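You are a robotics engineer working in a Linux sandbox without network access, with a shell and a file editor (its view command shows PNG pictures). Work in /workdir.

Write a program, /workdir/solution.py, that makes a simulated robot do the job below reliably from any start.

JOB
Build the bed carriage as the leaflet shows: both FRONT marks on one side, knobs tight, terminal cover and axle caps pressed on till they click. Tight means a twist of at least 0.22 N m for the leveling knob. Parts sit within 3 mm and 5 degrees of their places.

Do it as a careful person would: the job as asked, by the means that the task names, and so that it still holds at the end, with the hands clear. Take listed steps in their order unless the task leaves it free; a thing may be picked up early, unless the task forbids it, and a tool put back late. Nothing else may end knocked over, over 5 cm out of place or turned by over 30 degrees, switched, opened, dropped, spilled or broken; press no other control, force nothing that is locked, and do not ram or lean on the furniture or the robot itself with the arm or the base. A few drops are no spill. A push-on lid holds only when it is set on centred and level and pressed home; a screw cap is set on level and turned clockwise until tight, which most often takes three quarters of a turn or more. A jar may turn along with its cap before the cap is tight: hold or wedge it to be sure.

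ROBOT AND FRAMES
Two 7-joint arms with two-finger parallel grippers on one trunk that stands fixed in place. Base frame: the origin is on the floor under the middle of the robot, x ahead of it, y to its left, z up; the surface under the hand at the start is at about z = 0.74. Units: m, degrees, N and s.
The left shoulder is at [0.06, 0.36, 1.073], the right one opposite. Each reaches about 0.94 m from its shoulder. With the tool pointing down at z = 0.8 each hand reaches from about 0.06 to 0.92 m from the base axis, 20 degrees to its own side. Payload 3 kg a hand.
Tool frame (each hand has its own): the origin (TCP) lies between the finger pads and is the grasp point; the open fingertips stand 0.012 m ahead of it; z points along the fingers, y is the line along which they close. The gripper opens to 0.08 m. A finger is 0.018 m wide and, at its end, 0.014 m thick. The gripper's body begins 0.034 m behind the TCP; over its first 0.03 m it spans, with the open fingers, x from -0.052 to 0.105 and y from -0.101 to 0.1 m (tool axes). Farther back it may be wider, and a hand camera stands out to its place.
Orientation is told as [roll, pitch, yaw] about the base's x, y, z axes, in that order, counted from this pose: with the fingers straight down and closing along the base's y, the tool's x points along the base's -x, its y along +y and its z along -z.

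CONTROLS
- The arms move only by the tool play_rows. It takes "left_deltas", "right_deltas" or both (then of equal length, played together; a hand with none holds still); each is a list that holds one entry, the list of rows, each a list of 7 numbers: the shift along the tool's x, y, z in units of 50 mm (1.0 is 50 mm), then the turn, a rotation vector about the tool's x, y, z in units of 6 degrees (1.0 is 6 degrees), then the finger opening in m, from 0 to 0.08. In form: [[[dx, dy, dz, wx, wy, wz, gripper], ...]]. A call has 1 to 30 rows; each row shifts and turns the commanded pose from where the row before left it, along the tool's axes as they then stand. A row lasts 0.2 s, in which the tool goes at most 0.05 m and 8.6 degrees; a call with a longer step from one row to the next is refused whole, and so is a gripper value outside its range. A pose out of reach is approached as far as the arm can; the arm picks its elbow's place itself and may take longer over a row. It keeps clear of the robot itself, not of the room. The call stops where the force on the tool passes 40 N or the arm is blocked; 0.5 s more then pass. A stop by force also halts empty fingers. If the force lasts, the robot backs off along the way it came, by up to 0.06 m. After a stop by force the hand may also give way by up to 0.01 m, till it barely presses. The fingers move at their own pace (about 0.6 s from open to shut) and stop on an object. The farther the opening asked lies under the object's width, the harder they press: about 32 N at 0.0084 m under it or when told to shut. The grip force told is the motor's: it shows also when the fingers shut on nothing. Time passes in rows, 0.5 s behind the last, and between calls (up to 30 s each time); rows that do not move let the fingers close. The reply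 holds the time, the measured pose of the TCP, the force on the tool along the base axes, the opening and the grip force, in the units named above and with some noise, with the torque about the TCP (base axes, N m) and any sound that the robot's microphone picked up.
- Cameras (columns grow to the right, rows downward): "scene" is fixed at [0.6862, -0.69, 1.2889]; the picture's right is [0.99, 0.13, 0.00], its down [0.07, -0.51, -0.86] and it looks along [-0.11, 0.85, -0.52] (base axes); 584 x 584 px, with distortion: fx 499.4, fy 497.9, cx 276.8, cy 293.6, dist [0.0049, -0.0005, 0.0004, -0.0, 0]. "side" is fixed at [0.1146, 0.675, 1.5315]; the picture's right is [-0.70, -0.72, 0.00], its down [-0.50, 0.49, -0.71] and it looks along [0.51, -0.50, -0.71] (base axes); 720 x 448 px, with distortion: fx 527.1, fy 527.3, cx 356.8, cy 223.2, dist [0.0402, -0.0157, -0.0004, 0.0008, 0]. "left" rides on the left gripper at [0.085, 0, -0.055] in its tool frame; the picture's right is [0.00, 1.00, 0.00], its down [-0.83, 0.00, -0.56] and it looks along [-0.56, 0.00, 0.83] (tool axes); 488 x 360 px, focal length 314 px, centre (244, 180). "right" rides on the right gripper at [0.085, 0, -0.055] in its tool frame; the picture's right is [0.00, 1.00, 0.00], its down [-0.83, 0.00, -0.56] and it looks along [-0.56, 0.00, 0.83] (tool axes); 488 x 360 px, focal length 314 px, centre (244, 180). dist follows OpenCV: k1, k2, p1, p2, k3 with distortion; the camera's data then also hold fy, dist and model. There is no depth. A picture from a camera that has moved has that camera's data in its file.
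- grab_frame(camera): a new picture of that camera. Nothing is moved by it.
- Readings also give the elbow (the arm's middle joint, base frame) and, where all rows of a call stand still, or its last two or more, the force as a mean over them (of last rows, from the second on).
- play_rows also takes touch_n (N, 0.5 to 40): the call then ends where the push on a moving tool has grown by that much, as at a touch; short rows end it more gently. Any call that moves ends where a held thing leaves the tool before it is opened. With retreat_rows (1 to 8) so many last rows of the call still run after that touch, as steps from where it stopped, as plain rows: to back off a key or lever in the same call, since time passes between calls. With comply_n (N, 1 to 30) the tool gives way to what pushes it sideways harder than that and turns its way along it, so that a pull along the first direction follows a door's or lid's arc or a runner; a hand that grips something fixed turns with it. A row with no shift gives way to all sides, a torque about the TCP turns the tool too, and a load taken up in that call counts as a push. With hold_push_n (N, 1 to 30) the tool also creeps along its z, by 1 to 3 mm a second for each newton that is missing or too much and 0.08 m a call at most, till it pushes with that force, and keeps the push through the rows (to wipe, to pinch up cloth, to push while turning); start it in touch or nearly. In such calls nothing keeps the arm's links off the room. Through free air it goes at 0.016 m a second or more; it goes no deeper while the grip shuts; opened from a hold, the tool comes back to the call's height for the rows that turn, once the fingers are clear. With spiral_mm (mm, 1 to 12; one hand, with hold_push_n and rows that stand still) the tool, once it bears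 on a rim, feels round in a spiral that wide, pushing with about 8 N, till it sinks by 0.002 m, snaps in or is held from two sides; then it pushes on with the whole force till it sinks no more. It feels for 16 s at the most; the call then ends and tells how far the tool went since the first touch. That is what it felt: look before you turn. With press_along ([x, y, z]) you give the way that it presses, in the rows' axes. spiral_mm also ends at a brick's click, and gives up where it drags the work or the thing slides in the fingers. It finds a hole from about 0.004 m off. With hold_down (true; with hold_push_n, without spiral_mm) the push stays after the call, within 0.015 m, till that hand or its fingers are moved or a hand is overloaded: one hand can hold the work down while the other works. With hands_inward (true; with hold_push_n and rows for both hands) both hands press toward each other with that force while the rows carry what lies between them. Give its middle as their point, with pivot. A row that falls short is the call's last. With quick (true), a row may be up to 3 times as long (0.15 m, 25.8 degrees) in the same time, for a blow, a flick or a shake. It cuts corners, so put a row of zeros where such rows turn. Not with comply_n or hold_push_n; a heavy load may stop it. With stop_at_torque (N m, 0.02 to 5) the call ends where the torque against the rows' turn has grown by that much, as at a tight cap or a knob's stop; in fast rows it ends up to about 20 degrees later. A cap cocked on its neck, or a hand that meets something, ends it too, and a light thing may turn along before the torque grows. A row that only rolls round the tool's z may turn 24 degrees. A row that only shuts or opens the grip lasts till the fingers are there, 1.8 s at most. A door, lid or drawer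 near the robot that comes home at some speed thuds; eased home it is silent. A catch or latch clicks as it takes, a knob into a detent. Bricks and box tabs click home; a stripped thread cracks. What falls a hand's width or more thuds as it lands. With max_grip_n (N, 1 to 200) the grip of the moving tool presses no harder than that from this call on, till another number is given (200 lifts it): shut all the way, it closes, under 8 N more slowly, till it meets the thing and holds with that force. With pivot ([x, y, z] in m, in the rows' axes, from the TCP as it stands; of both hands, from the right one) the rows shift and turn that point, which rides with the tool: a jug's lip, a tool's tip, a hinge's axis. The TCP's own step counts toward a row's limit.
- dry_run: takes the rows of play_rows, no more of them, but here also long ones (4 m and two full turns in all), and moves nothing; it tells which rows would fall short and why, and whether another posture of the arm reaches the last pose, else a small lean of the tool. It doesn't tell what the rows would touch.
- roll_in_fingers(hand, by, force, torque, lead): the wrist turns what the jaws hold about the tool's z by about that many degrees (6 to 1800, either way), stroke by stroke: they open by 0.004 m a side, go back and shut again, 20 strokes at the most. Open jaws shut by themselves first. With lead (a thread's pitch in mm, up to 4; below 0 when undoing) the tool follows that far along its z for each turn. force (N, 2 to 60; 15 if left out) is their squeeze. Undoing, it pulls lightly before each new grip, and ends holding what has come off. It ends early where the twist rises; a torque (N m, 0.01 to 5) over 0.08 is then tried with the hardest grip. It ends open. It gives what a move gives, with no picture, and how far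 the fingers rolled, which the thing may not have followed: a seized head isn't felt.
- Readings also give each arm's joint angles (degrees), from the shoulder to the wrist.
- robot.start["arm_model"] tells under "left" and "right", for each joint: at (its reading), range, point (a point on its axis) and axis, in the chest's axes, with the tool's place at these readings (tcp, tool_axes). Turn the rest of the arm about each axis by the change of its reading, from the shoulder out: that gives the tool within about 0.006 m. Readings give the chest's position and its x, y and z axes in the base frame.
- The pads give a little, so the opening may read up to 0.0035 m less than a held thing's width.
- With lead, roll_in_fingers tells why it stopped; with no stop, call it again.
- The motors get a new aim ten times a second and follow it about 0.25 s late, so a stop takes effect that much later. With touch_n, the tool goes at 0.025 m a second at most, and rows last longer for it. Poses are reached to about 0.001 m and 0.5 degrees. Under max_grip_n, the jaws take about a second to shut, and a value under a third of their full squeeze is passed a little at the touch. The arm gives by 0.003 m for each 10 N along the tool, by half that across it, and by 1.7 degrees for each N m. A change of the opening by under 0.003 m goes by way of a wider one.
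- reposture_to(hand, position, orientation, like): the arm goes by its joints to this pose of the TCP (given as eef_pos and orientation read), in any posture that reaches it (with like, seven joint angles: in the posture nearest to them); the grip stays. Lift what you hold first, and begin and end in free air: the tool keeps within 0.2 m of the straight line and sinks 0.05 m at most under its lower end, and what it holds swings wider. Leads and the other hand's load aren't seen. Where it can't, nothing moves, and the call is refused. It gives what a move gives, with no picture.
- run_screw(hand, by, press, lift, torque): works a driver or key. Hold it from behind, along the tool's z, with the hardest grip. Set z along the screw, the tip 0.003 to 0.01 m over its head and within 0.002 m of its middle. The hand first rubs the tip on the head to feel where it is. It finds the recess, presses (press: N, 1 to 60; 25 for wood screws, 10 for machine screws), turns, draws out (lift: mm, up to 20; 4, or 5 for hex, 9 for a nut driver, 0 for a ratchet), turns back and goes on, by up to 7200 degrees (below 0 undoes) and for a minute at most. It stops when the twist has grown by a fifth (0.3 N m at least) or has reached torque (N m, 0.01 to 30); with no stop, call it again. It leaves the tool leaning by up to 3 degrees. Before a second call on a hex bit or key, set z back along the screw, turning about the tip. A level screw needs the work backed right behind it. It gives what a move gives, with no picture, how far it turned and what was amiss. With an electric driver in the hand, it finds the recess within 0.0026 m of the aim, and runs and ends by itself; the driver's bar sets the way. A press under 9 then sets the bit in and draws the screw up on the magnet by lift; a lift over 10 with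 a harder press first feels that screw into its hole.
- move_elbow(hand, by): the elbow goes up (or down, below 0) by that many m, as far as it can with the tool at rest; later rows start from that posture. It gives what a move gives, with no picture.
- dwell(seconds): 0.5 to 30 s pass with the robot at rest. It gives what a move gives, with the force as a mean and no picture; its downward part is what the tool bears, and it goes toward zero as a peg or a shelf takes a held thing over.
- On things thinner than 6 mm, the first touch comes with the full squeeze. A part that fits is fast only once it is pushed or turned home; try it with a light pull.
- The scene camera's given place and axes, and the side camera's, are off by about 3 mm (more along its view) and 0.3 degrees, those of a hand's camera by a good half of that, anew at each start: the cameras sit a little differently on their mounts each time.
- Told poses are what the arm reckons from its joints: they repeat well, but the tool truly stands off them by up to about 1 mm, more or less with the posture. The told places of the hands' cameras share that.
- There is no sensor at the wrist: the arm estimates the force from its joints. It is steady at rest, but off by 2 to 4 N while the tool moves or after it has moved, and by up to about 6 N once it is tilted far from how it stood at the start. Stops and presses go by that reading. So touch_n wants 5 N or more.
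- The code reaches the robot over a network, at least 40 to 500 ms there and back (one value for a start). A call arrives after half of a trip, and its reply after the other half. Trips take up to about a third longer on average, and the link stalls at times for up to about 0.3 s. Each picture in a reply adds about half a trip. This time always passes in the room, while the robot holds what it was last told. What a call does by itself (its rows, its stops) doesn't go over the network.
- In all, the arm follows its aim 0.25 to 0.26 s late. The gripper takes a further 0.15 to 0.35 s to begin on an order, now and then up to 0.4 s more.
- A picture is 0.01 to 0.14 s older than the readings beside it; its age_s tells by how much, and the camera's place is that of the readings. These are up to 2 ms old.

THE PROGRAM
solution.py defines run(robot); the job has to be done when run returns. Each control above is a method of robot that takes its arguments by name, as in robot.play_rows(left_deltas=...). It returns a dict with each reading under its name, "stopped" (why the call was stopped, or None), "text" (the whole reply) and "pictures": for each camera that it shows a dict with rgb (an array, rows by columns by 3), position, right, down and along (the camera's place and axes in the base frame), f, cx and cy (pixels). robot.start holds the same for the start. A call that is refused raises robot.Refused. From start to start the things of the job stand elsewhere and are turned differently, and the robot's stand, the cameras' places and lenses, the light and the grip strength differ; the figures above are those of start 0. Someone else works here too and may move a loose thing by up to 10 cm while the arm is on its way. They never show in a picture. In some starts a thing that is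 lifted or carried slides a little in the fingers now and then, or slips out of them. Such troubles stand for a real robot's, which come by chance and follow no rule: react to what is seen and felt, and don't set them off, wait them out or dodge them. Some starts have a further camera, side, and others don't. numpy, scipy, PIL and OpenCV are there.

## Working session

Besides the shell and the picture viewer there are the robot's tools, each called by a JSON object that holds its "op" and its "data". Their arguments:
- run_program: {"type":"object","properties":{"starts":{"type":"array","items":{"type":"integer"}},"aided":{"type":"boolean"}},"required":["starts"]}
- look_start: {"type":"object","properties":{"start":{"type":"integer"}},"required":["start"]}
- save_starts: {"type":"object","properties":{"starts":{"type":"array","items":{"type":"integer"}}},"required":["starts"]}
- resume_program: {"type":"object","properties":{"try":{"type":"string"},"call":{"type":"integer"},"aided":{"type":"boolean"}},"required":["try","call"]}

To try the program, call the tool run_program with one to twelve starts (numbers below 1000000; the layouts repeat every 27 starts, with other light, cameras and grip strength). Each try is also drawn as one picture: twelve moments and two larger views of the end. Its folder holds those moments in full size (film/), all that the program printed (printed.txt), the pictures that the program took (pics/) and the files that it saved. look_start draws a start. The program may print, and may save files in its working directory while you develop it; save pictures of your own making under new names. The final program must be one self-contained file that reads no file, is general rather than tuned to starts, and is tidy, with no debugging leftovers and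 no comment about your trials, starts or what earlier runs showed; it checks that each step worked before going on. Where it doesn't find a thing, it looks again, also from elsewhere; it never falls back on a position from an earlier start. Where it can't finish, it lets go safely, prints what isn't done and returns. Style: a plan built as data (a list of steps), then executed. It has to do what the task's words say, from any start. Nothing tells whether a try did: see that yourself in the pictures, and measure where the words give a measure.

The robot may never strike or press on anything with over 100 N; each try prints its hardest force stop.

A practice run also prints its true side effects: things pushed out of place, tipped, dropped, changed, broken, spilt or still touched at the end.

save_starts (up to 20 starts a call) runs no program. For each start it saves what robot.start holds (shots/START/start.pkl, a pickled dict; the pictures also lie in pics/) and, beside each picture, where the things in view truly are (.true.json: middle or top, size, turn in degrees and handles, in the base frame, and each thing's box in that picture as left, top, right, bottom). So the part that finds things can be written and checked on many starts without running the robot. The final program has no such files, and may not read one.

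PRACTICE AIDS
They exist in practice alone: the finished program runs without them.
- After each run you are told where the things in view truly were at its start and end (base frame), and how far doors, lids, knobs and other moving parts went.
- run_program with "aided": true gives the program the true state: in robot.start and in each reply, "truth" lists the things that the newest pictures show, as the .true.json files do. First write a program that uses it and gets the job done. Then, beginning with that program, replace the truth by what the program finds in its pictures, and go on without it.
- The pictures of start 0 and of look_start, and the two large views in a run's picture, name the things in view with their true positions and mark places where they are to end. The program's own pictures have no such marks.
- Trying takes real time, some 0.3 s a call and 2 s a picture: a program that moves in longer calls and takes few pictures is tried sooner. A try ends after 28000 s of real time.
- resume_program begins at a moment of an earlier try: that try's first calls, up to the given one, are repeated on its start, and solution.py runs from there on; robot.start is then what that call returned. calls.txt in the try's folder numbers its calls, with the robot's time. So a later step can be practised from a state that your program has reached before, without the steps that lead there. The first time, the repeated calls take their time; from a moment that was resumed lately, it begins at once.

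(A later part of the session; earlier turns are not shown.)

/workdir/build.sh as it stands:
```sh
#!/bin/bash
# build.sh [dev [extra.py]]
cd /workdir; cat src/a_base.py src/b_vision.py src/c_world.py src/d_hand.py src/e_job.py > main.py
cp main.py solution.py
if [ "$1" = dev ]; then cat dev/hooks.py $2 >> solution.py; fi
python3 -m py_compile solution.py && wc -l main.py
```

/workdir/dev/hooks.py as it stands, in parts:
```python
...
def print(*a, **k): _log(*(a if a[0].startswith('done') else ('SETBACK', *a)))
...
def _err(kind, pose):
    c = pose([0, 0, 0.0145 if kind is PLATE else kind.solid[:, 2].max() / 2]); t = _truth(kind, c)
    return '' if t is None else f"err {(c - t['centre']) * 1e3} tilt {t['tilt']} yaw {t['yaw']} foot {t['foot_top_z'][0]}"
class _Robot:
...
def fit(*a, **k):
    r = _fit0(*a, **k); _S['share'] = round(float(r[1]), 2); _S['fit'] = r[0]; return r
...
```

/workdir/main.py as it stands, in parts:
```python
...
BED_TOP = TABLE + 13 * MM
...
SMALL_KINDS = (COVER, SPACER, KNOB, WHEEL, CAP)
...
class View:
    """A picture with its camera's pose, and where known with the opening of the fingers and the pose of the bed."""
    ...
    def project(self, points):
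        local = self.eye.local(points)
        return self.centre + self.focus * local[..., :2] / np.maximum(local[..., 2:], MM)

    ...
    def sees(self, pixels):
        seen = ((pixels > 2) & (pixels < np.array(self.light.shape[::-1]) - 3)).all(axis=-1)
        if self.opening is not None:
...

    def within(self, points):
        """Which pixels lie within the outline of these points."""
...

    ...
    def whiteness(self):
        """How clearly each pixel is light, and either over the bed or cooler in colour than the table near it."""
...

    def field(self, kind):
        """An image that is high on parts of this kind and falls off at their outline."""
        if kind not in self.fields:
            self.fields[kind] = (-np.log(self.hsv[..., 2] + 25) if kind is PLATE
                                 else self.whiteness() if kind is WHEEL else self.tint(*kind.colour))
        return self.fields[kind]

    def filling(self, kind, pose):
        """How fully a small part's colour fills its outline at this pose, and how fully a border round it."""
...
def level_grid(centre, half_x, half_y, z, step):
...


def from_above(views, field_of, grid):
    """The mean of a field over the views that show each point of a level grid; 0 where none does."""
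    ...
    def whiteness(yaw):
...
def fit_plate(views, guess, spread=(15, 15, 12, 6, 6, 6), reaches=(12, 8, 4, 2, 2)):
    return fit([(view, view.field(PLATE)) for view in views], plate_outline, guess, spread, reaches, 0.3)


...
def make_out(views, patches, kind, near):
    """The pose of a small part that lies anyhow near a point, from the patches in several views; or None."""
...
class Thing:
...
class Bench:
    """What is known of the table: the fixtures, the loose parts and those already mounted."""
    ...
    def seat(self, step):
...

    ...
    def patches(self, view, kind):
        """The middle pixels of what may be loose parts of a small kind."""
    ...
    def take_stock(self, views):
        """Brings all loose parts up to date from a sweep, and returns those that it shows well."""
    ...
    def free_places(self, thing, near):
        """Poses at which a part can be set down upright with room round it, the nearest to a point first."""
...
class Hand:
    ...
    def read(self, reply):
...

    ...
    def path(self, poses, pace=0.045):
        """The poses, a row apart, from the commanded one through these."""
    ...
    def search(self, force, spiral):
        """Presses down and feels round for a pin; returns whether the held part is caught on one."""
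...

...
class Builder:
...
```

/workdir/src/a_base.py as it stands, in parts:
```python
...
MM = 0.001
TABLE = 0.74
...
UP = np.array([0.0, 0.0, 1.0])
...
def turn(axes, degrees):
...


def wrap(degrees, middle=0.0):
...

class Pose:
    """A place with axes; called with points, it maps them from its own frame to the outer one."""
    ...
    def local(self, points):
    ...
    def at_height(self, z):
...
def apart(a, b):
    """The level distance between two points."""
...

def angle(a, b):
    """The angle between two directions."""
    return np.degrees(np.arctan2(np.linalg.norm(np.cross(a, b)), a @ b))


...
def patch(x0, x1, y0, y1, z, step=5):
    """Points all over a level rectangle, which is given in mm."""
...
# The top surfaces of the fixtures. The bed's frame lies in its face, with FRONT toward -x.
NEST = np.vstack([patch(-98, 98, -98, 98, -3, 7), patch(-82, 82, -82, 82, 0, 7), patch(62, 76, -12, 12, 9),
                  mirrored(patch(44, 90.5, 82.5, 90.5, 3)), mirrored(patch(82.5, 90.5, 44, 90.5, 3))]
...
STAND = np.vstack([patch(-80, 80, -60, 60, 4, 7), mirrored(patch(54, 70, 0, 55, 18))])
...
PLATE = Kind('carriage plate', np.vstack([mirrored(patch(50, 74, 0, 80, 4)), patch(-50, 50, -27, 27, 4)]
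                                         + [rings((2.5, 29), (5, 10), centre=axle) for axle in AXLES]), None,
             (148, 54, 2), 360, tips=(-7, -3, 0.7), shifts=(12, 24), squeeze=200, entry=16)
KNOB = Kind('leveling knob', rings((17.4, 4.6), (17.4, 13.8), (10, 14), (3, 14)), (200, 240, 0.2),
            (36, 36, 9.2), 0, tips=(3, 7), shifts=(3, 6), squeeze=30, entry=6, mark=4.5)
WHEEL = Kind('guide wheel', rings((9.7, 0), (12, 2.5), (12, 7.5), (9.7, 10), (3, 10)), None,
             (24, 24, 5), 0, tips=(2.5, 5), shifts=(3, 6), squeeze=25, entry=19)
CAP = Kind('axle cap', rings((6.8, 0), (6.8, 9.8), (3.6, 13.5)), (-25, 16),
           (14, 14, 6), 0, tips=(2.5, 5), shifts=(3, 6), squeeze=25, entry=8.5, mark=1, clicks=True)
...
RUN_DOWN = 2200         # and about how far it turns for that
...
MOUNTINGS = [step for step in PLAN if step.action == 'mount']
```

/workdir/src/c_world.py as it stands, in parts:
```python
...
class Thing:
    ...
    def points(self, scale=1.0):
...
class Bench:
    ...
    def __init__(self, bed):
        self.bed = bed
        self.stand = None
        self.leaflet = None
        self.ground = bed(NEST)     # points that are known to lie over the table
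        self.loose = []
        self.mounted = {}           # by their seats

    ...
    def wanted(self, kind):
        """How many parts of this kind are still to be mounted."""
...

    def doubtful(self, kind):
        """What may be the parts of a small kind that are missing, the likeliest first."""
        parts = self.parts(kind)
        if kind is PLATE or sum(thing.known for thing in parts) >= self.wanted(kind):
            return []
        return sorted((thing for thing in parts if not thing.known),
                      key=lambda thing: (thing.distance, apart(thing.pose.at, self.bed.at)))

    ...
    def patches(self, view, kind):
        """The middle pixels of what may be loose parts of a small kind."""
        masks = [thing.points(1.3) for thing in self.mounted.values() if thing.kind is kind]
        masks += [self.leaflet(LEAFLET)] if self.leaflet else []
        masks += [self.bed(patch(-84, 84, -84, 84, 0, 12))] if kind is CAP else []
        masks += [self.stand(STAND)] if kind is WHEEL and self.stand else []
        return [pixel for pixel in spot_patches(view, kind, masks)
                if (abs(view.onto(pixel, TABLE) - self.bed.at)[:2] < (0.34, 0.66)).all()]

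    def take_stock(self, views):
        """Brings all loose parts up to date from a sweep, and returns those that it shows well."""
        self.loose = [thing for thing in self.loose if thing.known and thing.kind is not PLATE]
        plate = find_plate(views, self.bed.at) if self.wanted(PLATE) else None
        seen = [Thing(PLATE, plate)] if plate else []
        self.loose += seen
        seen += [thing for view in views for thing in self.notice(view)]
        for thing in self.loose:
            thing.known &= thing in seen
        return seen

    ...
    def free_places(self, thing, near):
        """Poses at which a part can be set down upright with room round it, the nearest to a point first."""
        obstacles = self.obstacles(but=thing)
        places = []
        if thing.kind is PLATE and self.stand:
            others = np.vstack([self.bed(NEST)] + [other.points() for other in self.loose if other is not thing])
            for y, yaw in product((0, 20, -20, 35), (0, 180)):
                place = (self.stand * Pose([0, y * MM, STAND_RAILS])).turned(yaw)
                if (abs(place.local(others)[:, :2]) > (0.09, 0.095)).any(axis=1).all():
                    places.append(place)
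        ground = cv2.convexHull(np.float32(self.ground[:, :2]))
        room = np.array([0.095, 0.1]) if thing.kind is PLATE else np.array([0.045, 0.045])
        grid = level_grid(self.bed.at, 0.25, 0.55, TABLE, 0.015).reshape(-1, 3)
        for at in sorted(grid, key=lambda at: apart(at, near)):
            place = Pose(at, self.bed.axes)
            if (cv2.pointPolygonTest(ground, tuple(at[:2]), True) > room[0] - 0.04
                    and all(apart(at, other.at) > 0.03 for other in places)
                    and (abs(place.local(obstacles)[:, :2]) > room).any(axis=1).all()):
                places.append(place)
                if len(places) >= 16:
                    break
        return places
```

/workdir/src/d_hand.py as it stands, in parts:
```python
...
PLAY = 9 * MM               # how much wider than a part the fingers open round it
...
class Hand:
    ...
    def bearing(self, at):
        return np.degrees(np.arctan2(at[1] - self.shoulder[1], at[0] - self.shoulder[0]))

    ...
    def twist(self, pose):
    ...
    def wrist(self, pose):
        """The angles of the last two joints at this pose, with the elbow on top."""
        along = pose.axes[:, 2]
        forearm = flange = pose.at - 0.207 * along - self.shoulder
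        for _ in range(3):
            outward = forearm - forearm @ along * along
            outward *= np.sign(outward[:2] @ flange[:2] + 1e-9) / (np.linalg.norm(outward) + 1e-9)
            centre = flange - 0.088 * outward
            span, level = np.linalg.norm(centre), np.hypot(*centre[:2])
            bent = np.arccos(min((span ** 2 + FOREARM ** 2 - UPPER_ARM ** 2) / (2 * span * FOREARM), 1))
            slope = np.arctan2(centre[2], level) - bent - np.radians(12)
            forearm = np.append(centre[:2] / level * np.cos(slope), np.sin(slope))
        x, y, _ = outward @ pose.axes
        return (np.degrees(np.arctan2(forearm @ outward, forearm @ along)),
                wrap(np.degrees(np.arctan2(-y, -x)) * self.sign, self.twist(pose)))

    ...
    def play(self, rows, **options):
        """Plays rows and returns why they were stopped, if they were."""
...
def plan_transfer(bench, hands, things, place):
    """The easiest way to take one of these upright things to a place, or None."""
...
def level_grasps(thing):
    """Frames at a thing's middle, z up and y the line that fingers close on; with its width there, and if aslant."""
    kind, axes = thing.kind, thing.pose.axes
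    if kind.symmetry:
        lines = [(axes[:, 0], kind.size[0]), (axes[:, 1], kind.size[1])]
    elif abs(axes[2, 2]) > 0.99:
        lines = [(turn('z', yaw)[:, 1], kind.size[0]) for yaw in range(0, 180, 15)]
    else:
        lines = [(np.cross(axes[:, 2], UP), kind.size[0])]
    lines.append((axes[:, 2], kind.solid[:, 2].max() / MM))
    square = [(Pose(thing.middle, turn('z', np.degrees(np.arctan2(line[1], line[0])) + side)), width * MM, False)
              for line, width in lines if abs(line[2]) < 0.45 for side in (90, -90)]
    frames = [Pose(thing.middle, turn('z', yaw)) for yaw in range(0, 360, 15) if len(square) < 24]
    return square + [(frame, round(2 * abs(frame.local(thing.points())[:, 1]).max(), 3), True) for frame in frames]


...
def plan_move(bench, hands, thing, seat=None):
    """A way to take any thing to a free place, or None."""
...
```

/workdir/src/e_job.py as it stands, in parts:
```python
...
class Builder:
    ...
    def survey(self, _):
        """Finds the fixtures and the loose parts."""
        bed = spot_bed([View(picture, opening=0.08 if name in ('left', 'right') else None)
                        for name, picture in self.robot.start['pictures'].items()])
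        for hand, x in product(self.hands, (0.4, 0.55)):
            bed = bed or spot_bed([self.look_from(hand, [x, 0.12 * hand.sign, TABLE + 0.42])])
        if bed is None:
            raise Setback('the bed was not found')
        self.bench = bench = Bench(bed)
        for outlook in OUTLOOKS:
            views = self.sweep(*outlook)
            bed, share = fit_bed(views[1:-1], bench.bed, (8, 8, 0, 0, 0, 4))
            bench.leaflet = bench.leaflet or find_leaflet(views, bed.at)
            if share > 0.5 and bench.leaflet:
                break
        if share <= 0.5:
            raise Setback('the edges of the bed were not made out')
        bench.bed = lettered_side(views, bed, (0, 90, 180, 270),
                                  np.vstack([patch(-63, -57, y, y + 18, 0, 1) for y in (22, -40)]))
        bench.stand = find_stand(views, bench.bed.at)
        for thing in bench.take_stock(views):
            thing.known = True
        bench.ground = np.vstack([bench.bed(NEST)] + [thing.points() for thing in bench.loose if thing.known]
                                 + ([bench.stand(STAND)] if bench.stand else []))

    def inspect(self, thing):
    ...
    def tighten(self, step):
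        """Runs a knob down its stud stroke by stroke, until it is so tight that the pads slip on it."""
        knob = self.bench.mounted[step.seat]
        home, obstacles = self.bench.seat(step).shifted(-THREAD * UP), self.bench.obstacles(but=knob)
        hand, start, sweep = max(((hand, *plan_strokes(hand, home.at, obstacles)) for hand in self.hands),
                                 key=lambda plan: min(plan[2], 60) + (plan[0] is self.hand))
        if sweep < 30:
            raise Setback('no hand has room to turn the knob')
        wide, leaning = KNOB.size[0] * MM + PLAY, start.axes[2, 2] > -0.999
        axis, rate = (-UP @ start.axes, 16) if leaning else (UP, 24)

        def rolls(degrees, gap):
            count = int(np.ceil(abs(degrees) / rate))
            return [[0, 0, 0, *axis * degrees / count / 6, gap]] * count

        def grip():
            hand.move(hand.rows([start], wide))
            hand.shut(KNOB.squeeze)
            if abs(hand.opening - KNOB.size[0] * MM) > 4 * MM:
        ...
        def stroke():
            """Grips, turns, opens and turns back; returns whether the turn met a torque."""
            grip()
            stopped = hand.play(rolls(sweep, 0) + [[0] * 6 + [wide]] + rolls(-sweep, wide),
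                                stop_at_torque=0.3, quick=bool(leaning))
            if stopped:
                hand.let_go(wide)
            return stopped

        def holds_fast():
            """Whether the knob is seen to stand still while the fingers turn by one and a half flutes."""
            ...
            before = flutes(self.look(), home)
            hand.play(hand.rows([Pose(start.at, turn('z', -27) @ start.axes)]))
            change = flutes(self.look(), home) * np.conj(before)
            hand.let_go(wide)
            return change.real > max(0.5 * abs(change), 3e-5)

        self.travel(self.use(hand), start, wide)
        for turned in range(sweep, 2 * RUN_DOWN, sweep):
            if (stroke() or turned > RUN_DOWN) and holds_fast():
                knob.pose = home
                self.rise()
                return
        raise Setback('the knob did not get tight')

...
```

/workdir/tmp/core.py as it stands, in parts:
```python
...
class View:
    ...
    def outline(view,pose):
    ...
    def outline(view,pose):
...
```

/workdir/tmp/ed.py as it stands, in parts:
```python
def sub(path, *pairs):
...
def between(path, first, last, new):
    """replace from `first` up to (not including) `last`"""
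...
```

View /workdir/tmp/a.png

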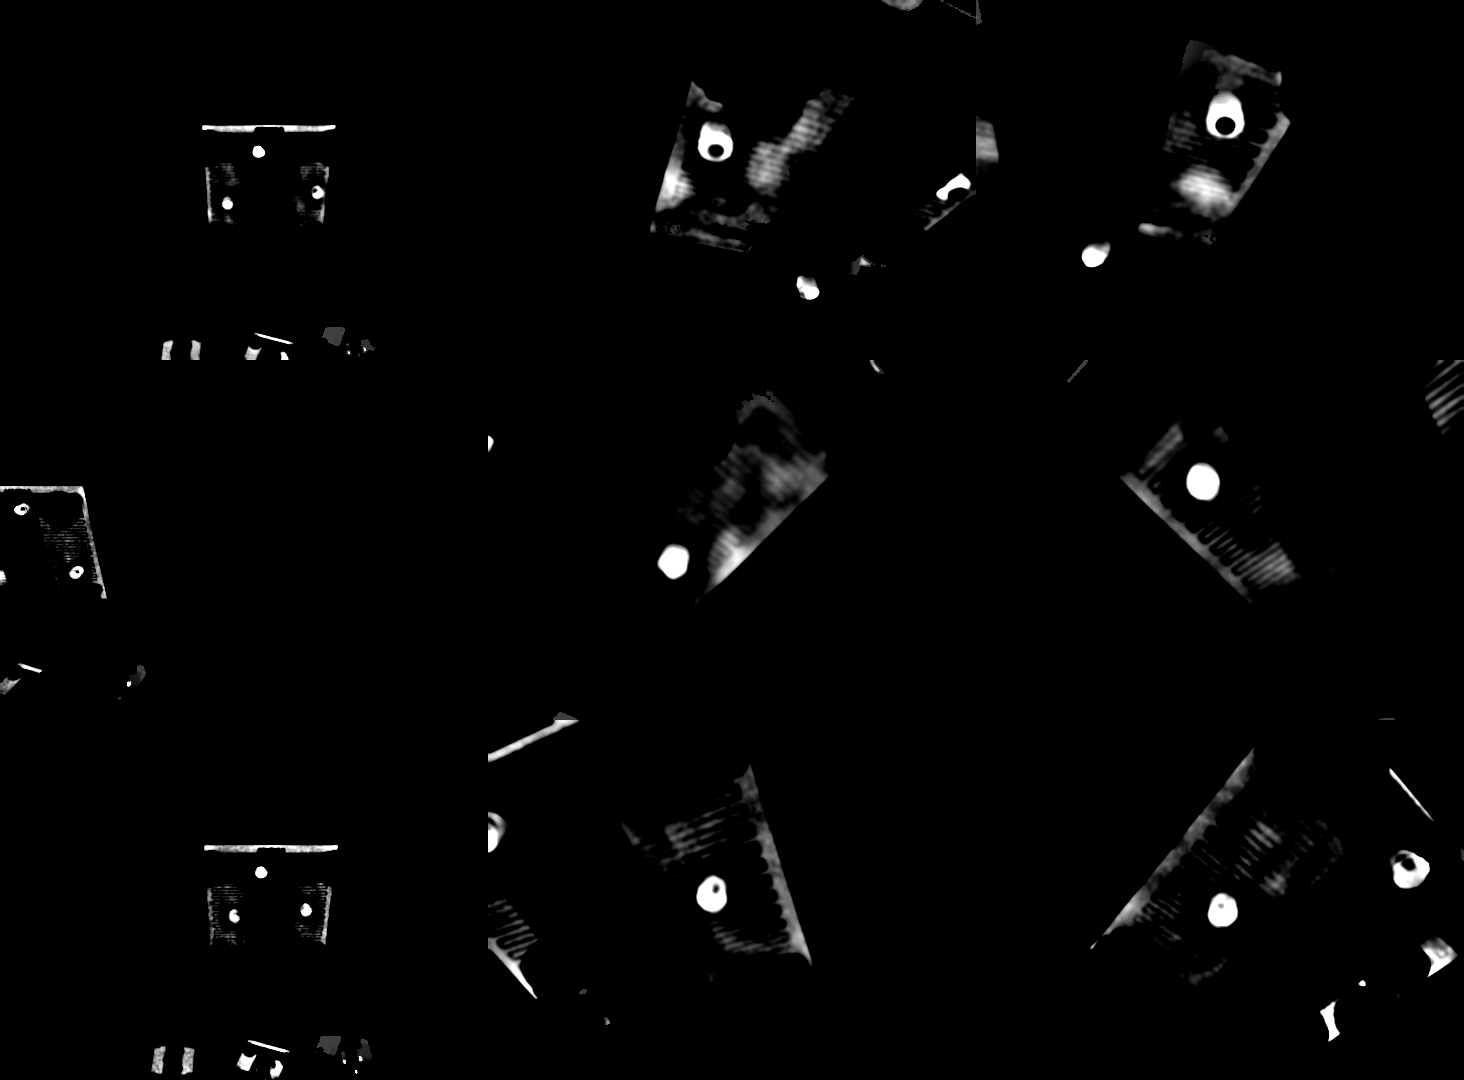

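```bash
cd /workdir && cp -r src src_v3 && cat tmp/ed.py && cd tmp && cat > e1.py <<'E'
from ed import *
sub('b_vision', '''    def field(self, kind):
        """An image that is high on parts of this kind and falls off at their outline."""
        if kind not in self.fields:
            self.fields[kind] = (-np.log(self.hsv[..., 2] + 25) if kind is PLATE
                                 else self.whiteness() if kind is WHEEL else self.tint(*kind.colour))
        return self.fields[kind]
''', '''    def redness(self):
        """How clearly each pixel is red, and over the bed more strongly so than the bed is round it."""
        tint = self.tint(*CAP.colour)
        if self.bed is None:
            return tint
        scale = MM * self.focus / np.linalg.norm(self.eye.at - self.bed.at)
        red, green, _ = cv2.split(cv2.GaussianBlur(self.rgb, (0, 0), 0.7 * scale))
        strength = np.maximum(red - 2 * green, 0) * tint
        total, weight = (cv2.blur(image, (int(40 * scale) | 1,) * 2) for image in (strength, tint))
        needed = (1.25 * total / (weight + 0.05) + 4) * np.clip(weight / 0.1 - 2, 0, 1)
        return tint * np.clip(0.5 + (strength - needed) / (needed / 3 + 1), 1 - self.within(self.bed(BED_FACE)), 1)

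    def bareness(self):
        """Which pixels look like most of the picture, that is, like the table."""
        usual = np.median(self.hsv, axis=(0, 1))
        return (abs(self.hsv - usual) < (25, 0.08, 0.3 * usual[2])).all(axis=2)

    def field(self, kind):
        """An image that is high on parts of this kind and falls off at their outline."""
        if kind not in self.fields:
            self.fields[kind] = (-np.log(self.hsv[..., 2] + 25) if kind is PLATE else self.whiteness() if kind is WHEEL
                                 else self.redness() if kind is CAP else self.tint(*kind.colour))
        return self.fields[kind]
''')
sub('b_vision', '''    return fit([(view, view.field(PLATE)) for view in views], plate_outline, guess, spread, reaches, 0.3)
''', '''    sights = [(view, view.field(PLATE)) for view in views]
    pose, share = fit(sights, plate_outline, guess, spread, reaches, 0.3)
    if pose.at[2] > TABLE + 4 * MM:
        return pose, share
    flat = Pose(pose.at, turn('z', heading(pose.axes[:, 0]))).at_height(TABLE)
    return fit(sights, plate_outline, flat, (4, 4, 0, 0, 0, 2), least=0.3)
''')
sub('a_base', '''def angle(a, b):''', '''def heading(direction):
    return np.degrees(np.arctan2(direction[1], direction[0]))


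def angle(a, b):''')
sub('a_base', '''NEST = np.vstack([patch(-98, 98, -98, 98, -3, 7), patch(-82, 82, -82, 82, 0, 7), patch(62, 76, -12, 12, 9),''',
 '''BED_FACE = patch(-82, 82, -82, 82, 0, 7)
NEST = np.vstack([patch(-98, 98, -98, 98, -3, 7), BED_FACE, patch(62, 76, -12, 12, 9),''')
sub('d_hand', '''        return np.degrees(np.arctan2(at[1] - self.shoulder[1], at[0] - self.shoulder[0]))''', '''        return heading(at - self.shoulder)''')
sub('d_hand', '''turn('z', np.degrees(np.arctan2(line[1], line[0])) + side))''', '''turn('z', heading(line) + side))''')
sub('d_hand', '''        x, y, _ = outward @ pose.axes
        return (np.degrees(np.arctan2(forearm @ outward, forearm @ along)),
                wrap(np.degrees(np.arctan2(-y, -x)) * self.sign, self.twist(pose)))''', '''        return (heading([forearm @ along, forearm @ outward]),
                wrap(heading(-outward @ pose.axes) * self.sign, self.twist(pose)))''')
sub('c_world', '''        self.ground = bed(NEST)     # points that are known to lie over the table
''', '''        self.grid = level_grid(bed.at, 0.3, 0.66, TABLE, 0.015)
        self.bare = np.zeros(self.grid.shape[:2], np.uint8)     # which of its points have been seen as bare table
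''')
sub('c_world', '''    def doubtful(self, kind):
        """What may be the parts of a small kind that are missing, the likeliest first."""
        parts = self.parts(kind)
        if kind is PLATE or sum(thing.known for thing in parts) >= self.wanted(kind):
            return []
        return sorted((thing for thing in parts if not thing.known),
''', '''    def lacks(self, kind):
        return sum(thing.known for thing in self.parts(kind)) < self.wanted(kind)

    def doubtful(self, kind):
        """What may be the parts of a small kind that are missing, the likeliest first."""
        if kind is PLATE or not self.lacks(kind):
            return []
        return sorted((thing for thing in self.parts(kind) if not thing.known),
''')
sub('c_world', '''        masks += [self.bed(patch(-84, 84, -84, 84, 0, 12))] if kind is CAP else []
''', '''        if kind in (WHEEL, CAP) and not (self.mounted and self.lacks(kind)):
            masks.append(self.bed(1.03 * BED_FACE))
''')
sub('c_world', '''        self.loose = [thing for thing in self.loose if thing.known and thing.kind is not PLATE]
''', '''        self.bare |= from_above(views, View.bareness, self.grid) > 0.5
        self.loose = [thing for thing in self.loose if thing.known and thing.kind is not PLATE]
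''')
between('c_world', '''        ground = cv2.convexHull(np.float32(self.ground[:, :2]))''', '''                places.append(place)
                if len(places) >= 16:''', '''        room, cells = ((0.095, 0.1), 13) if thing.kind is PLATE else ((0.045, 0.045), 7)
        table = cv2.morphologyEx(self.bare, cv2.MORPH_CLOSE, np.ones((5, 5)))
        table = cv2.erode(table, np.ones((cells, cells)), borderType=cv2.BORDER_CONSTANT, borderValue=0)
        for at in sorted(self.grid[table > 0], key=lambda at: apart(at, near)):
            place = Pose(at, self.bed.axes)
            if (all(apart(at, other.at) > 0.03 for other in places)
                    and (abs(place.local(obstacles)[:, :2]) > room).any(axis=1).all()):
''')
sub('e_job', '''        bench.ground = np.vstack([bench.bed(NEST)] + [thing.points() for thing in bench.loose if thing.known]
                                 + ([bench.stand(STAND)] if bench.stand else []))
''', '')
sub('e_job', '''        wide, leaning = KNOB.size[0] * MM + PLAY, start.axes[2, 2] > -0.999
        axis, rate = (-UP @ start.axes, 16) if leaning else (UP, 24)
''', '''        wide = KNOB.size[0] * MM + PLAY
        axis, rate = (UP, 24) if start.axes[2, 2] < -0.999 else (-UP @ start.axes, 8.5)
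''')
sub('e_job', '''            stopped = hand.play(rolls(sweep, 0) + [[0] * 6 + [wide]] + rolls(-sweep, wide),
                                stop_at_torque=0.3, quick=bool(leaning))
''', '''            stopped = hand.play(rolls(sweep, 0) + [[0] * 6 + [wide]] + rolls(-sweep, wide), stop_at_torque=0.3)
''')
sub('e_job', '''            if (stroke() or turned > RUN_DOWN) and holds_fast():''', '''            if (stroke() or turned > RUN_DOWN) and any(holds_fast() for _ in range(2)):''')
E
python3 e1.py; cd ..; ./build.sh; sed -n '/def free_places/,/return places/p' src/c_world.py
```

```text
def sub(path, *pairs):
    path = '/workdir/' + path
    s = open(path).read()
    for a, b in pairs:
        assert s.count(a) == 1, (path, s.count(a), a)
        s = s.replace(a, b)
    open(path, 'w').write(s)
def between(path, first, last, new):
    """replace from `first` up to (not including) `last`"""
    path = '/workdir/' + path
    s = open(path).read()
    assert s.count(first) == 1, (s.count(first), first)
    i = s.index(first); j = s.index(last, i + 1) if last else len(s)
    open(path, 'w').write(s[:i] + new + s[j:])
1476 main.py
    def free_places(self, thing, near):
        """Poses at which a part can be set down upright with room round it, the nearest to a point first."""
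        obstacles = self.obstacles(but=thing)
        places = []
        if thing.kind is PLATE and self.stand:
            others = np.vstack([self.bed(NEST)] + [other.points() for other in self.loose if other is not thing])
            for y, yaw in product((0, 20, -20, 35), (0, 180)):
                place = (self.stand * Pose([0, y * MM, STAND_RAILS])).turned(yaw)
                if (abs(place.local(others)[:, :2]) > (0.09, 0.095)).any(axis=1).all():
                    places.append(place)
        ground = cv2.convexHull(np.float32(self.ground[:, :2]))
        room = np.array([0.095, 0.1]) if thing.kind is PLATE else np.array([0.045, 0.045])
        grid = level_grid(self.bed.at, 0.25, 0.55, TABLE, 0.015).reshape(-1, 3)
        for at in sorted(grid, key=lambda at: apart(at, near)):
            place = Pose(at, self.bed.axes)
            if (cv2.pointPolygonTest(ground, tuple(at[:2]), True) > room[0] - 0.04
                    and all(apart(at, other.at) > 0.03 for other in places)
                    and (abs(place.local(obstacles)[:, :2]) > room).any(axis=1).all()):
                places.append(place)
                if len(places) >= 16:
                    break
        return placesTraceback (most recent call last):
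  File "/workdir/tmp/e1.py", line 2, in <module>
    sub('b_vision', '''    def field(self, kind):
    ~~~^^^^^^^^^^^^^^^^^^^^^^^^^^^^^^^^^^^^^^^^^^
            """An image that is high on parts of this kind and falls off at their outline."""
            ^^^^^^^^^^^^^^^^^^^^^^^^^^^^^^^^^^^^^^^^^^^^^^^^^^^^^^^^^^^^^^^^^^^^^^^^^^^^^^^^^
    ...<26 lines>...
            return self.fields[kind]
            ^^^^^^^^^^^^^^^^^^^^^^^^
    ''')
    ^^^^
  File "/workdir/tmp/ed.py", line 3, in sub
    s = open(path).read()
        ~~~~^^^^^^
FileNotFoundError: [Errno 2] No such file or directory: '/workdir/b_vision'
```

```bash
cd /workdir/tmp && cat > ed.py <<'E'
"""sub(name, old, new) / between(name, first, last, new); name = a_base.. or a path under /workdir"""
def _p(n): return '/workdir/' + (n if '.' in n else f'src/{n}.py')
def sub(path, a, b):
    s = open(_p(path)).read()
    assert s.count(a) == 1, (path, s.count(a), a)
    open(_p(path), 'w').write(s.replace(a, b))
def between(path, first, last, new):
    """replace from `first` up to (not including) `last`"""
    s = open(_p(path)).read()
    assert s.count(first) == 1, (s.count(first), first)
    i = s.index(first); j = s.index(last, i + 1) if last else len(s)
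    open(_p(path), 'w').write(s[:i] + new + s[j:])
E
python3 e1.py; cd ..; ./build.sh; cd tmp
cat > ld.py <<'E'
import sys,pickle,glob,re,numpy as np,cv2
sys.path.insert(0,'/workdir')
import main as M
from main import *
np.set_printoptions(precision=1,suppress=True,linewidth=200)
def bed_of(r):
    m=re.search(r'\] bed \[ *([-\d.]+) +([-\d.]+) +[\d.]+ *\] ([-\d.]+)',open(f'/workdir/runs/{r}/log.txt').read())
    return Pose([float(m[1])*MM,float(m[2])*MM,BED_TOP],turn('z',float(m[3])))
def bench_of(r):
    l=[x for x in open(f'/workdir/runs/{r}/log.txt') if '] bed [' in x][0]; b=Bench(bed_of(r))
    for n in ('stand','leaflet'):
        m=re.search(n+r' \(array\(\[(.*?)\]\), ([-\d.]+)\)',l)
        if m: setattr(b,n,Pose(b.bed.at+MM*np.array([float(x) for x in m[1].split(',')]),turn('z',float(m[2]))))
    return b
def load(r,n,bed=True):
    d=pickle.load(open(f'/workdir/runs/{r}/v{int(n):03d}.pkl','rb'))
    v=View(list(d['pictures'].values())[0],d['mount'],d['gain'],d['opening'],bed_of(r) if bed else None); d['tool']=Pose(*d['pose']); d['side']=list(d['pictures'])[0]
    return v,d
def calls(r): return sorted(int(f.split('/v')[-1][:-4]) for f in glob.glob(f'/workdir/runs/{r}/v*.pkl'))
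KINDS={k.name:k for k in SMALL_KINDS+(PLATE,)}
class _R: Refused=KeyError
def builder(r):
    R=_R(); R.start=pickle.load(open('/workdir/shots/0/start.pkl','rb')); B=Builder(R); B.bench=bench_of(r)
    for h in B.hands: h.aim=h.rest
    return B
E
cat > q3.py <<'E'
from ld import *
import os
ims=[]
for r in sorted(x.split('/')[-1] for x in glob.glob('/workdir/runs/01[48]_start*')):
    try: b=bench_of(r)
    except Exception as e: print(r,e); continue
    ns=calls(r)[:6]; L=[load(r,n) for n in ns]; vs=sorted([v for v,d in L],key=lambda v:-v.eye.at[1])
    seen=b.take_stock(vs)
    T={tuple(t['centre']):t for v,d in L for t in d['truth']}.values()
    out=[]
    for k in (PLATE,)+SMALL_KINDS:
        tr=[np.array(t['centre']) for t in T if t['name']==k.name]; got=[t for t in b.parts(k) if t in seen]
        miss=[c for c in tr if not any(apart(c,t.middle)<.008 for t in got)]; false=[t.middle for t in got if not any(apart(c,t.middle)<.008 for c in tr)]
        if miss or false: out.append(f"{k.name.split()[1]} miss {[(m[:2]*1e3).round().tolist() for m in miss]} false {[(m[:2]*1e3).round().tolist() for m in false]}")
    p=b.parts(PLATE)[0]; t=[t for t in T if t['name']==PLATE.name][0]
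    print(r,'plate z',round(p.pose.at[2]*1e3,1),round(p.tilt,1),t['tilt'],t['foot_top_z'][0],'places',len(b.free_places(p,p.pose.at)),'; '.join(out))
    table=cv2.morphologyEx(b.bare, cv2.MORPH_CLOSE, np.ones((5, 5)))
    im=cv2.resize(np.uint8(b.bare*120+table*135),None,fx=4,fy=4,interpolation=cv2.INTER_NEAREST); im[:2]=90; im[:,:2]=90; cv2.putText(im,r,(4,14),0,.45,90,1); ims.append(im)
while len(ims)%4: ims.append(ims[0]*0)
cv2.imwrite('a.png',np.vstack([np.hstack(ims[i:i+4]) for i in range(0,len(ims),4)]))
E
python3 q3.py
```

```text
1503 main.py
014_start11 plate z 740.0 0.0 2 0.74 places 16 
014_start12 plate z 756.6 1.9 0 0.758 places 16 wheel miss [] false [[622.0, 641.0], [694.0, 33.0]]
014_start14 plate z 757.6 0.8 0 0.758 places 16 
014_start16 plate z 753.3 10.6 10 0.74 places 16 
014_start17 plate z 754.1 8.4 9 0.744 places 16 
014_start19 plate z 756.5 1.8 0 0.758 places 16 spacer miss [[631.0, 412.0]] false []
014_start21 plate z 756.8 2.7 3 0.752 places 16 
014_start22 plate z 750.0 6.3 6 0.74 places 16 
014_start26 plate z 756.9 8.3 8 0.744 places 16 
014_start3 plate z 750.1 8.7 8 0.74 places 16 
018_start36 plate z 752.8 8.0 8 0.74 places 16 
018_start39 plate z 757.2 1.0 0 0.758 places 16 wheel miss [] false [[1097.0, -244.0]]
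018_start41 plate z 758.4 0.8 0 0.758 places 16 
018_start42 plate z 756.5 1.2 0 0.758 places 16 
018_start43 plate z 753.1 10.9 10 0.74 places 16 
018_start44 plate z 755.3 8.4 9 0.744 places 16 
018_start46 plate z 758.3 0.5 0 0.758 places 16 spacer miss [[631.0, 412.0]] false []
018_start47 plate z 740.0 0.0 0 0.74 places 16 wheel miss [] false [[1047.0, 300.0]]
018_start49 plate z 750.0 5.7 6 0.74 places 16 
018_start50 plate z 756.3 1.2 0 0.758 places 16 spacer miss [[478.0, 286.0]] false []
```

View /workdir/tmp/a.png

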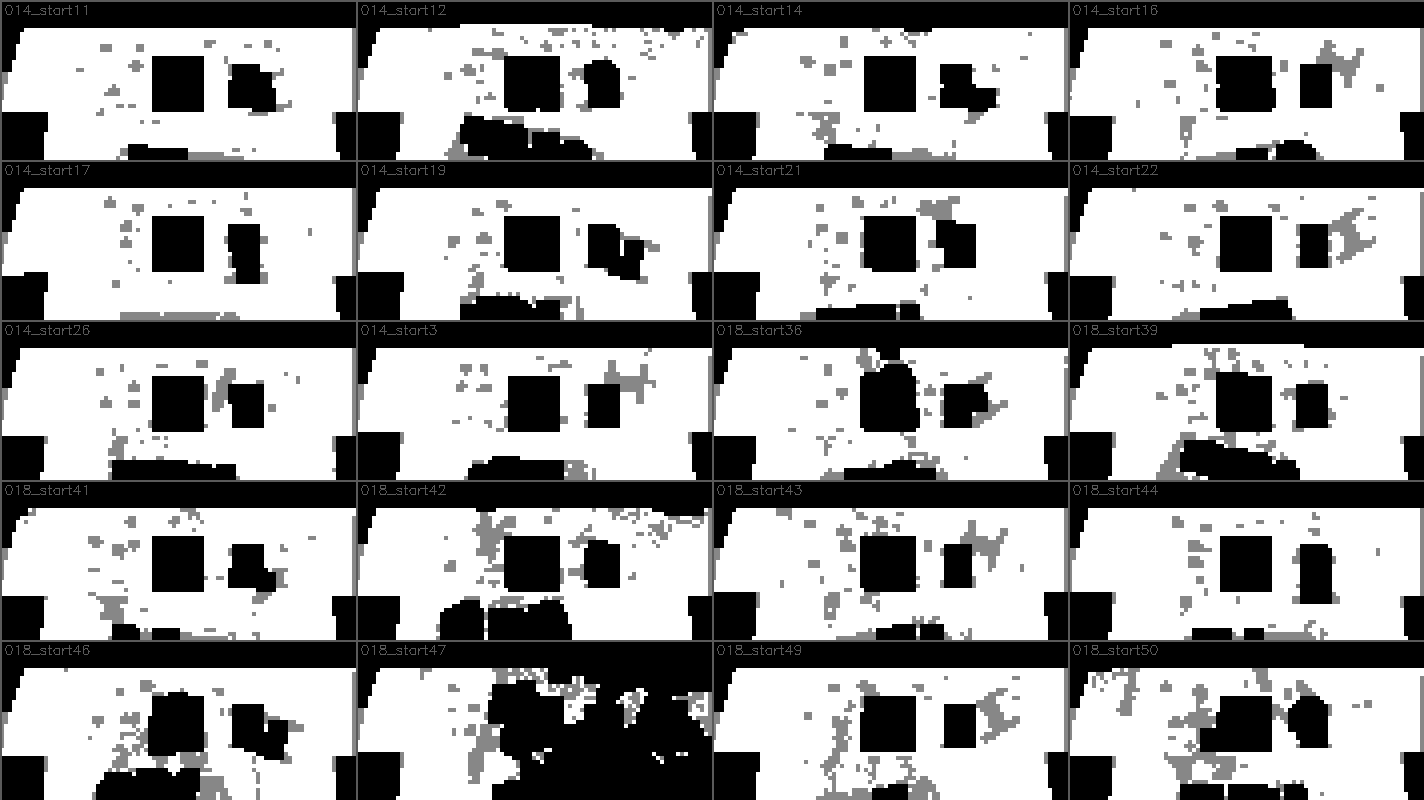

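```bash
cd /workdir/tmp && cat > e2.py <<'E'
from ed import *
sub('b_vision', '''        usual = np.median(self.hsv, axis=(0, 1))
        return (abs(self.hsv - usual) < (25, 0.08, 0.3 * usual[2])).all(axis=2)
''', '''        shades = np.log(cv2.blur(self.rgb, (5, 5)) + 1)
        shades -= np.median(shades, axis=(0, 1))
        return (np.ptp(shades, axis=2) < 0.12) & (abs(shades[..., 1]) < 0.45)
''')
sub('b_vision','if pose.at[2] > TABLE + 4 * MM:','if pose.at[2] > TABLE + 2 * MM:')
E
python3 e2.py; cd ..; ./build.sh; cd tmp; python3 q3.py | grep -E "start(11|47)"
cat > q4.py <<'E'
from ld import *
def full(B,caps=0):
    b=B.bench; b.mounted={s.seat:Thing(s.kind,b.seat(s)) for s in MOUNTINGS if s.kind is not CAP}
for r,sw,looks in (('018_start44',(347,349,351,354,356,358),((360,362,364),(366,368,370))),('018_start46',(423,425,427,432,434,436),((439,441,443),(448,450,452))),('018_start50',(380,382,384,389,391,393),((395,397,399),(404,406,408)))):
    B=builder(r); full(B); b=B.bench
    L=[load(r,n) for n in sw]; seen=b.take_stock([v for v,d in L])
    T=[np.array(c) for c in {tuple(t['centre']) for v,d in L for t in d['truth'] if t['name']==CAP.name}]
    print(r,'true',[(b.bed.local(c)*1e3).round().tolist() for c in T]); print('  stock',[((b.bed.local(t.middle)*1e3).round().tolist(),t.distance<9) for t in b.doubtful(CAP)])
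    for ns in looks:
        vs=[load(r,n)[0] for n in ns]; P=[b.patches(v,CAP) for v in vs]
        for c in T:
            if sum(v.sees(v.project(c)) for v in vs)<2: continue
            p=make_out(vs,P,CAP,c+(.008,.005,0)); 
            t=p and Thing(CAP,p); b.loose=[t] if t else []
            tr=t and (plan_transfer(b,B.hands,[t],b.seat(MOUNTINGS[-1])) if t.upright else None); mv=t and not tr and plan_move(b,B.hands,t)
            print('   ',(b.bed.local(c)*1e3).round(),[len(x) for x in P],p and ((t.middle-c)*1e3,round(t.tilt)),'direct' if tr else 'move' if mv else None)
print('seated caps')
for r in sorted(x.split('/')[-1] for x in glob.glob('/workdir/runs/01[48]_start*')):
    log=open(f'/workdir/runs/{r}/log.txt').read(); b=bench_of(r); out=[]
    for m in re.finditer(r'c(\d+)\] done: mount the axle cap at \((-?\d+), (-?\d+)\)',log):
        v,d=load(r,m[1]); v0,_=load(r,m[1],False); seat=b.bed*Pose(MM*np.array([int(m[2]),int(m[3]),38.5]))
        out.append(f'{v0.filling(CAP,seat)[0]:.2f}>{v.filling(CAP,seat)[0]:.2f}')
    if out: print(r,*out)
E
python3 q4.py
```

```text
1504 main.py
014_start11 plate z 742.2 2.5 2 0.74 places 16 
018_start47 plate z 740.0 0.0 0 0.74 places 16 wheel miss [] false [[1047.0, 300.0]]
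018_start44 true [[22.0, -49.0, 7.0], [-56.0, -12.0, 30.0], [8.0, 63.0, 7.0]]
  stock [([-43.0, -10.0, -7.0], np.True_), ([16.0, 61.0, -7.0], np.True_), ([-42.0, -28.0, -7.0], np.True_), ([29.0, -50.0, -7.0], np.True_), ([-71.0, -75.0, -7.0], np.True_), ([-43.0, 8.0, -7.0], np.True_), ([29.0, -36.0, -7.0], np.True_), ([-74.0, 5.0, -7.0], False), ([-74.0, -13.0, -7.0], False), ([-73.0, 26.0, -7.0], False), ([-22.0, -79.0, -7.0], False), ([-73.0, 46.0, -7.0], False), ([43.0, -75.0, -7.0], False), ([-73.0, -58.0, -7.0], False), ([53.0, 80.0, -7.0], False), ([-73.0, 69.0, -7.0], False), ([80.0, -68.0, -7.0], False)]
    [ 22. -49.   7.] [4, 6, 2] None None
    [-56. -12.  30.] [4, 6, 2] (array([-0.9, -1.6, -1.9]), 90) move
    [ 8. 63.  7.] [4, 6, 2] (array([0. , 0.1, 0.4]), 0) direct
    [ 22. -49.   7.] [1, 1, 5] (array([ 0.2, -0.6,  0.7]), 0) None
    [-56. -12.  30.] [1, 1, 5] (array([ 78.2, -37.5, -22.3]), 0) None
018_start46 true [[34.0, 51.0, 7.0], [-59.0, 22.0, 30.0], [-19.0, -49.0, 7.0]]
  stock [([-47.0, 27.0, -7.0], np.True_), ([-13.0, -51.0, -7.0], np.True_), ([-47.0, 11.0, -7.0], np.True_), ([40.0, 54.0, -7.0], np.True_), ([-48.0, 45.0, -7.0], np.True_), ([-47.0, -5.0, -7.0], np.True_), ([42.0, 42.0, -7.0], np.True_), ([-13.0, -37.0, -7.0], np.True_), ([-75.0, -3.0, -7.0], False), ([-74.0, -29.0, -7.0], False), ([46.0, 72.0, -7.0], False), ([41.0, -76.0, -7.0], False), ([-73.0, -59.0, -7.0], False), ([-73.0, 65.0, -7.0], False), ([78.0, -70.0, -7.0], False), ([-73.0, 79.0, -7.0], False), ([80.0, 72.0, -7.0], False)]
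    [34. 51.  7.] [2, 2, 3] (array([ 0.4, -0.5,  0.3]), 0) None
    [-59.  22.  30.] [2, 2, 3] (array([ 0.9, -0.2, -0.5]), 90) move
    [-19. -49.   7.] [2, 2, 3] (array([52.4, 99.5,  0.3]), 0) None
    [-19. -49.   7.] [3, 1, 3] (array([-1. , -0.3,  1. ]), 0) direct
018_start50 true [[-54.0, -11.0, 30.0], [13.0, -42.0, 7.0], [5.0, 47.0, 7.0]]
  stock [([-42.0, -9.0, -7.0], np.True_), ([-70.0, -69.0, -7.0], np.True_), ([18.0, -44.0, -7.0], np.True_), ([-41.0, -28.0, -7.0], np.True_), ([12.0, 43.0, -7.0], np.True_), ([-43.0, 8.0, -7.0], np.True_), ([18.0, -31.0, -7.0], np.True_), ([-74.0, 5.0, -7.0], False), ([-72.0, 28.0, -7.0], False), ([-31.0, -70.0, -7.0], False), ([-18.0, -78.0, -7.0], False), ([-73.0, -37.0, -7.0], False), ([42.0, -72.0, -7.0], False), ([-72.0, 48.0, -7.0], False), ([44.0, 78.0, -7.0], False), ([-74.0, -51.0, -7.0], False), ([-74.0, 71.0, -7.0], False), ([79.0, -70.0, -7.0], False)]
    [ 13. -42.   7.] [4, 1, 2] (array([-9.4, 88.1, -0.2]), 90) move
    [ 5. 47.  7.] [4, 1, 2] (array([-1.4, -0.9, -0.2]), 90) move
    [-54. -11.  30.] [4, 3, 3] (array([-0.4,  0. , -0.6]), 90) move
    [ 13. -42.   7.] [4, 3, 3] (array([-1.5, -0. ,  0.3]), 0) direct
seated caps
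014_start11 0.96>0.81 0.94>0.70 0.97>0.69
014_start21 0.94>0.73 0.99>0.80 0.99>0.58
014_start26 0.99>0.84 1.00>0.80 0.99>0.78
014_start3 0.90>0.69 0.86>0.77 0.83>0.60
018_start36 0.96>0.83 0.97>0.78 0.88>0.68
018_start39 0.85>0.76 0.93>0.80 0.92>0.72
018_start42 0.96>0.92 0.99>0.83 0.97>0.67
018_start43 0.97>0.83 0.89>0.59 0.98>0.72
```

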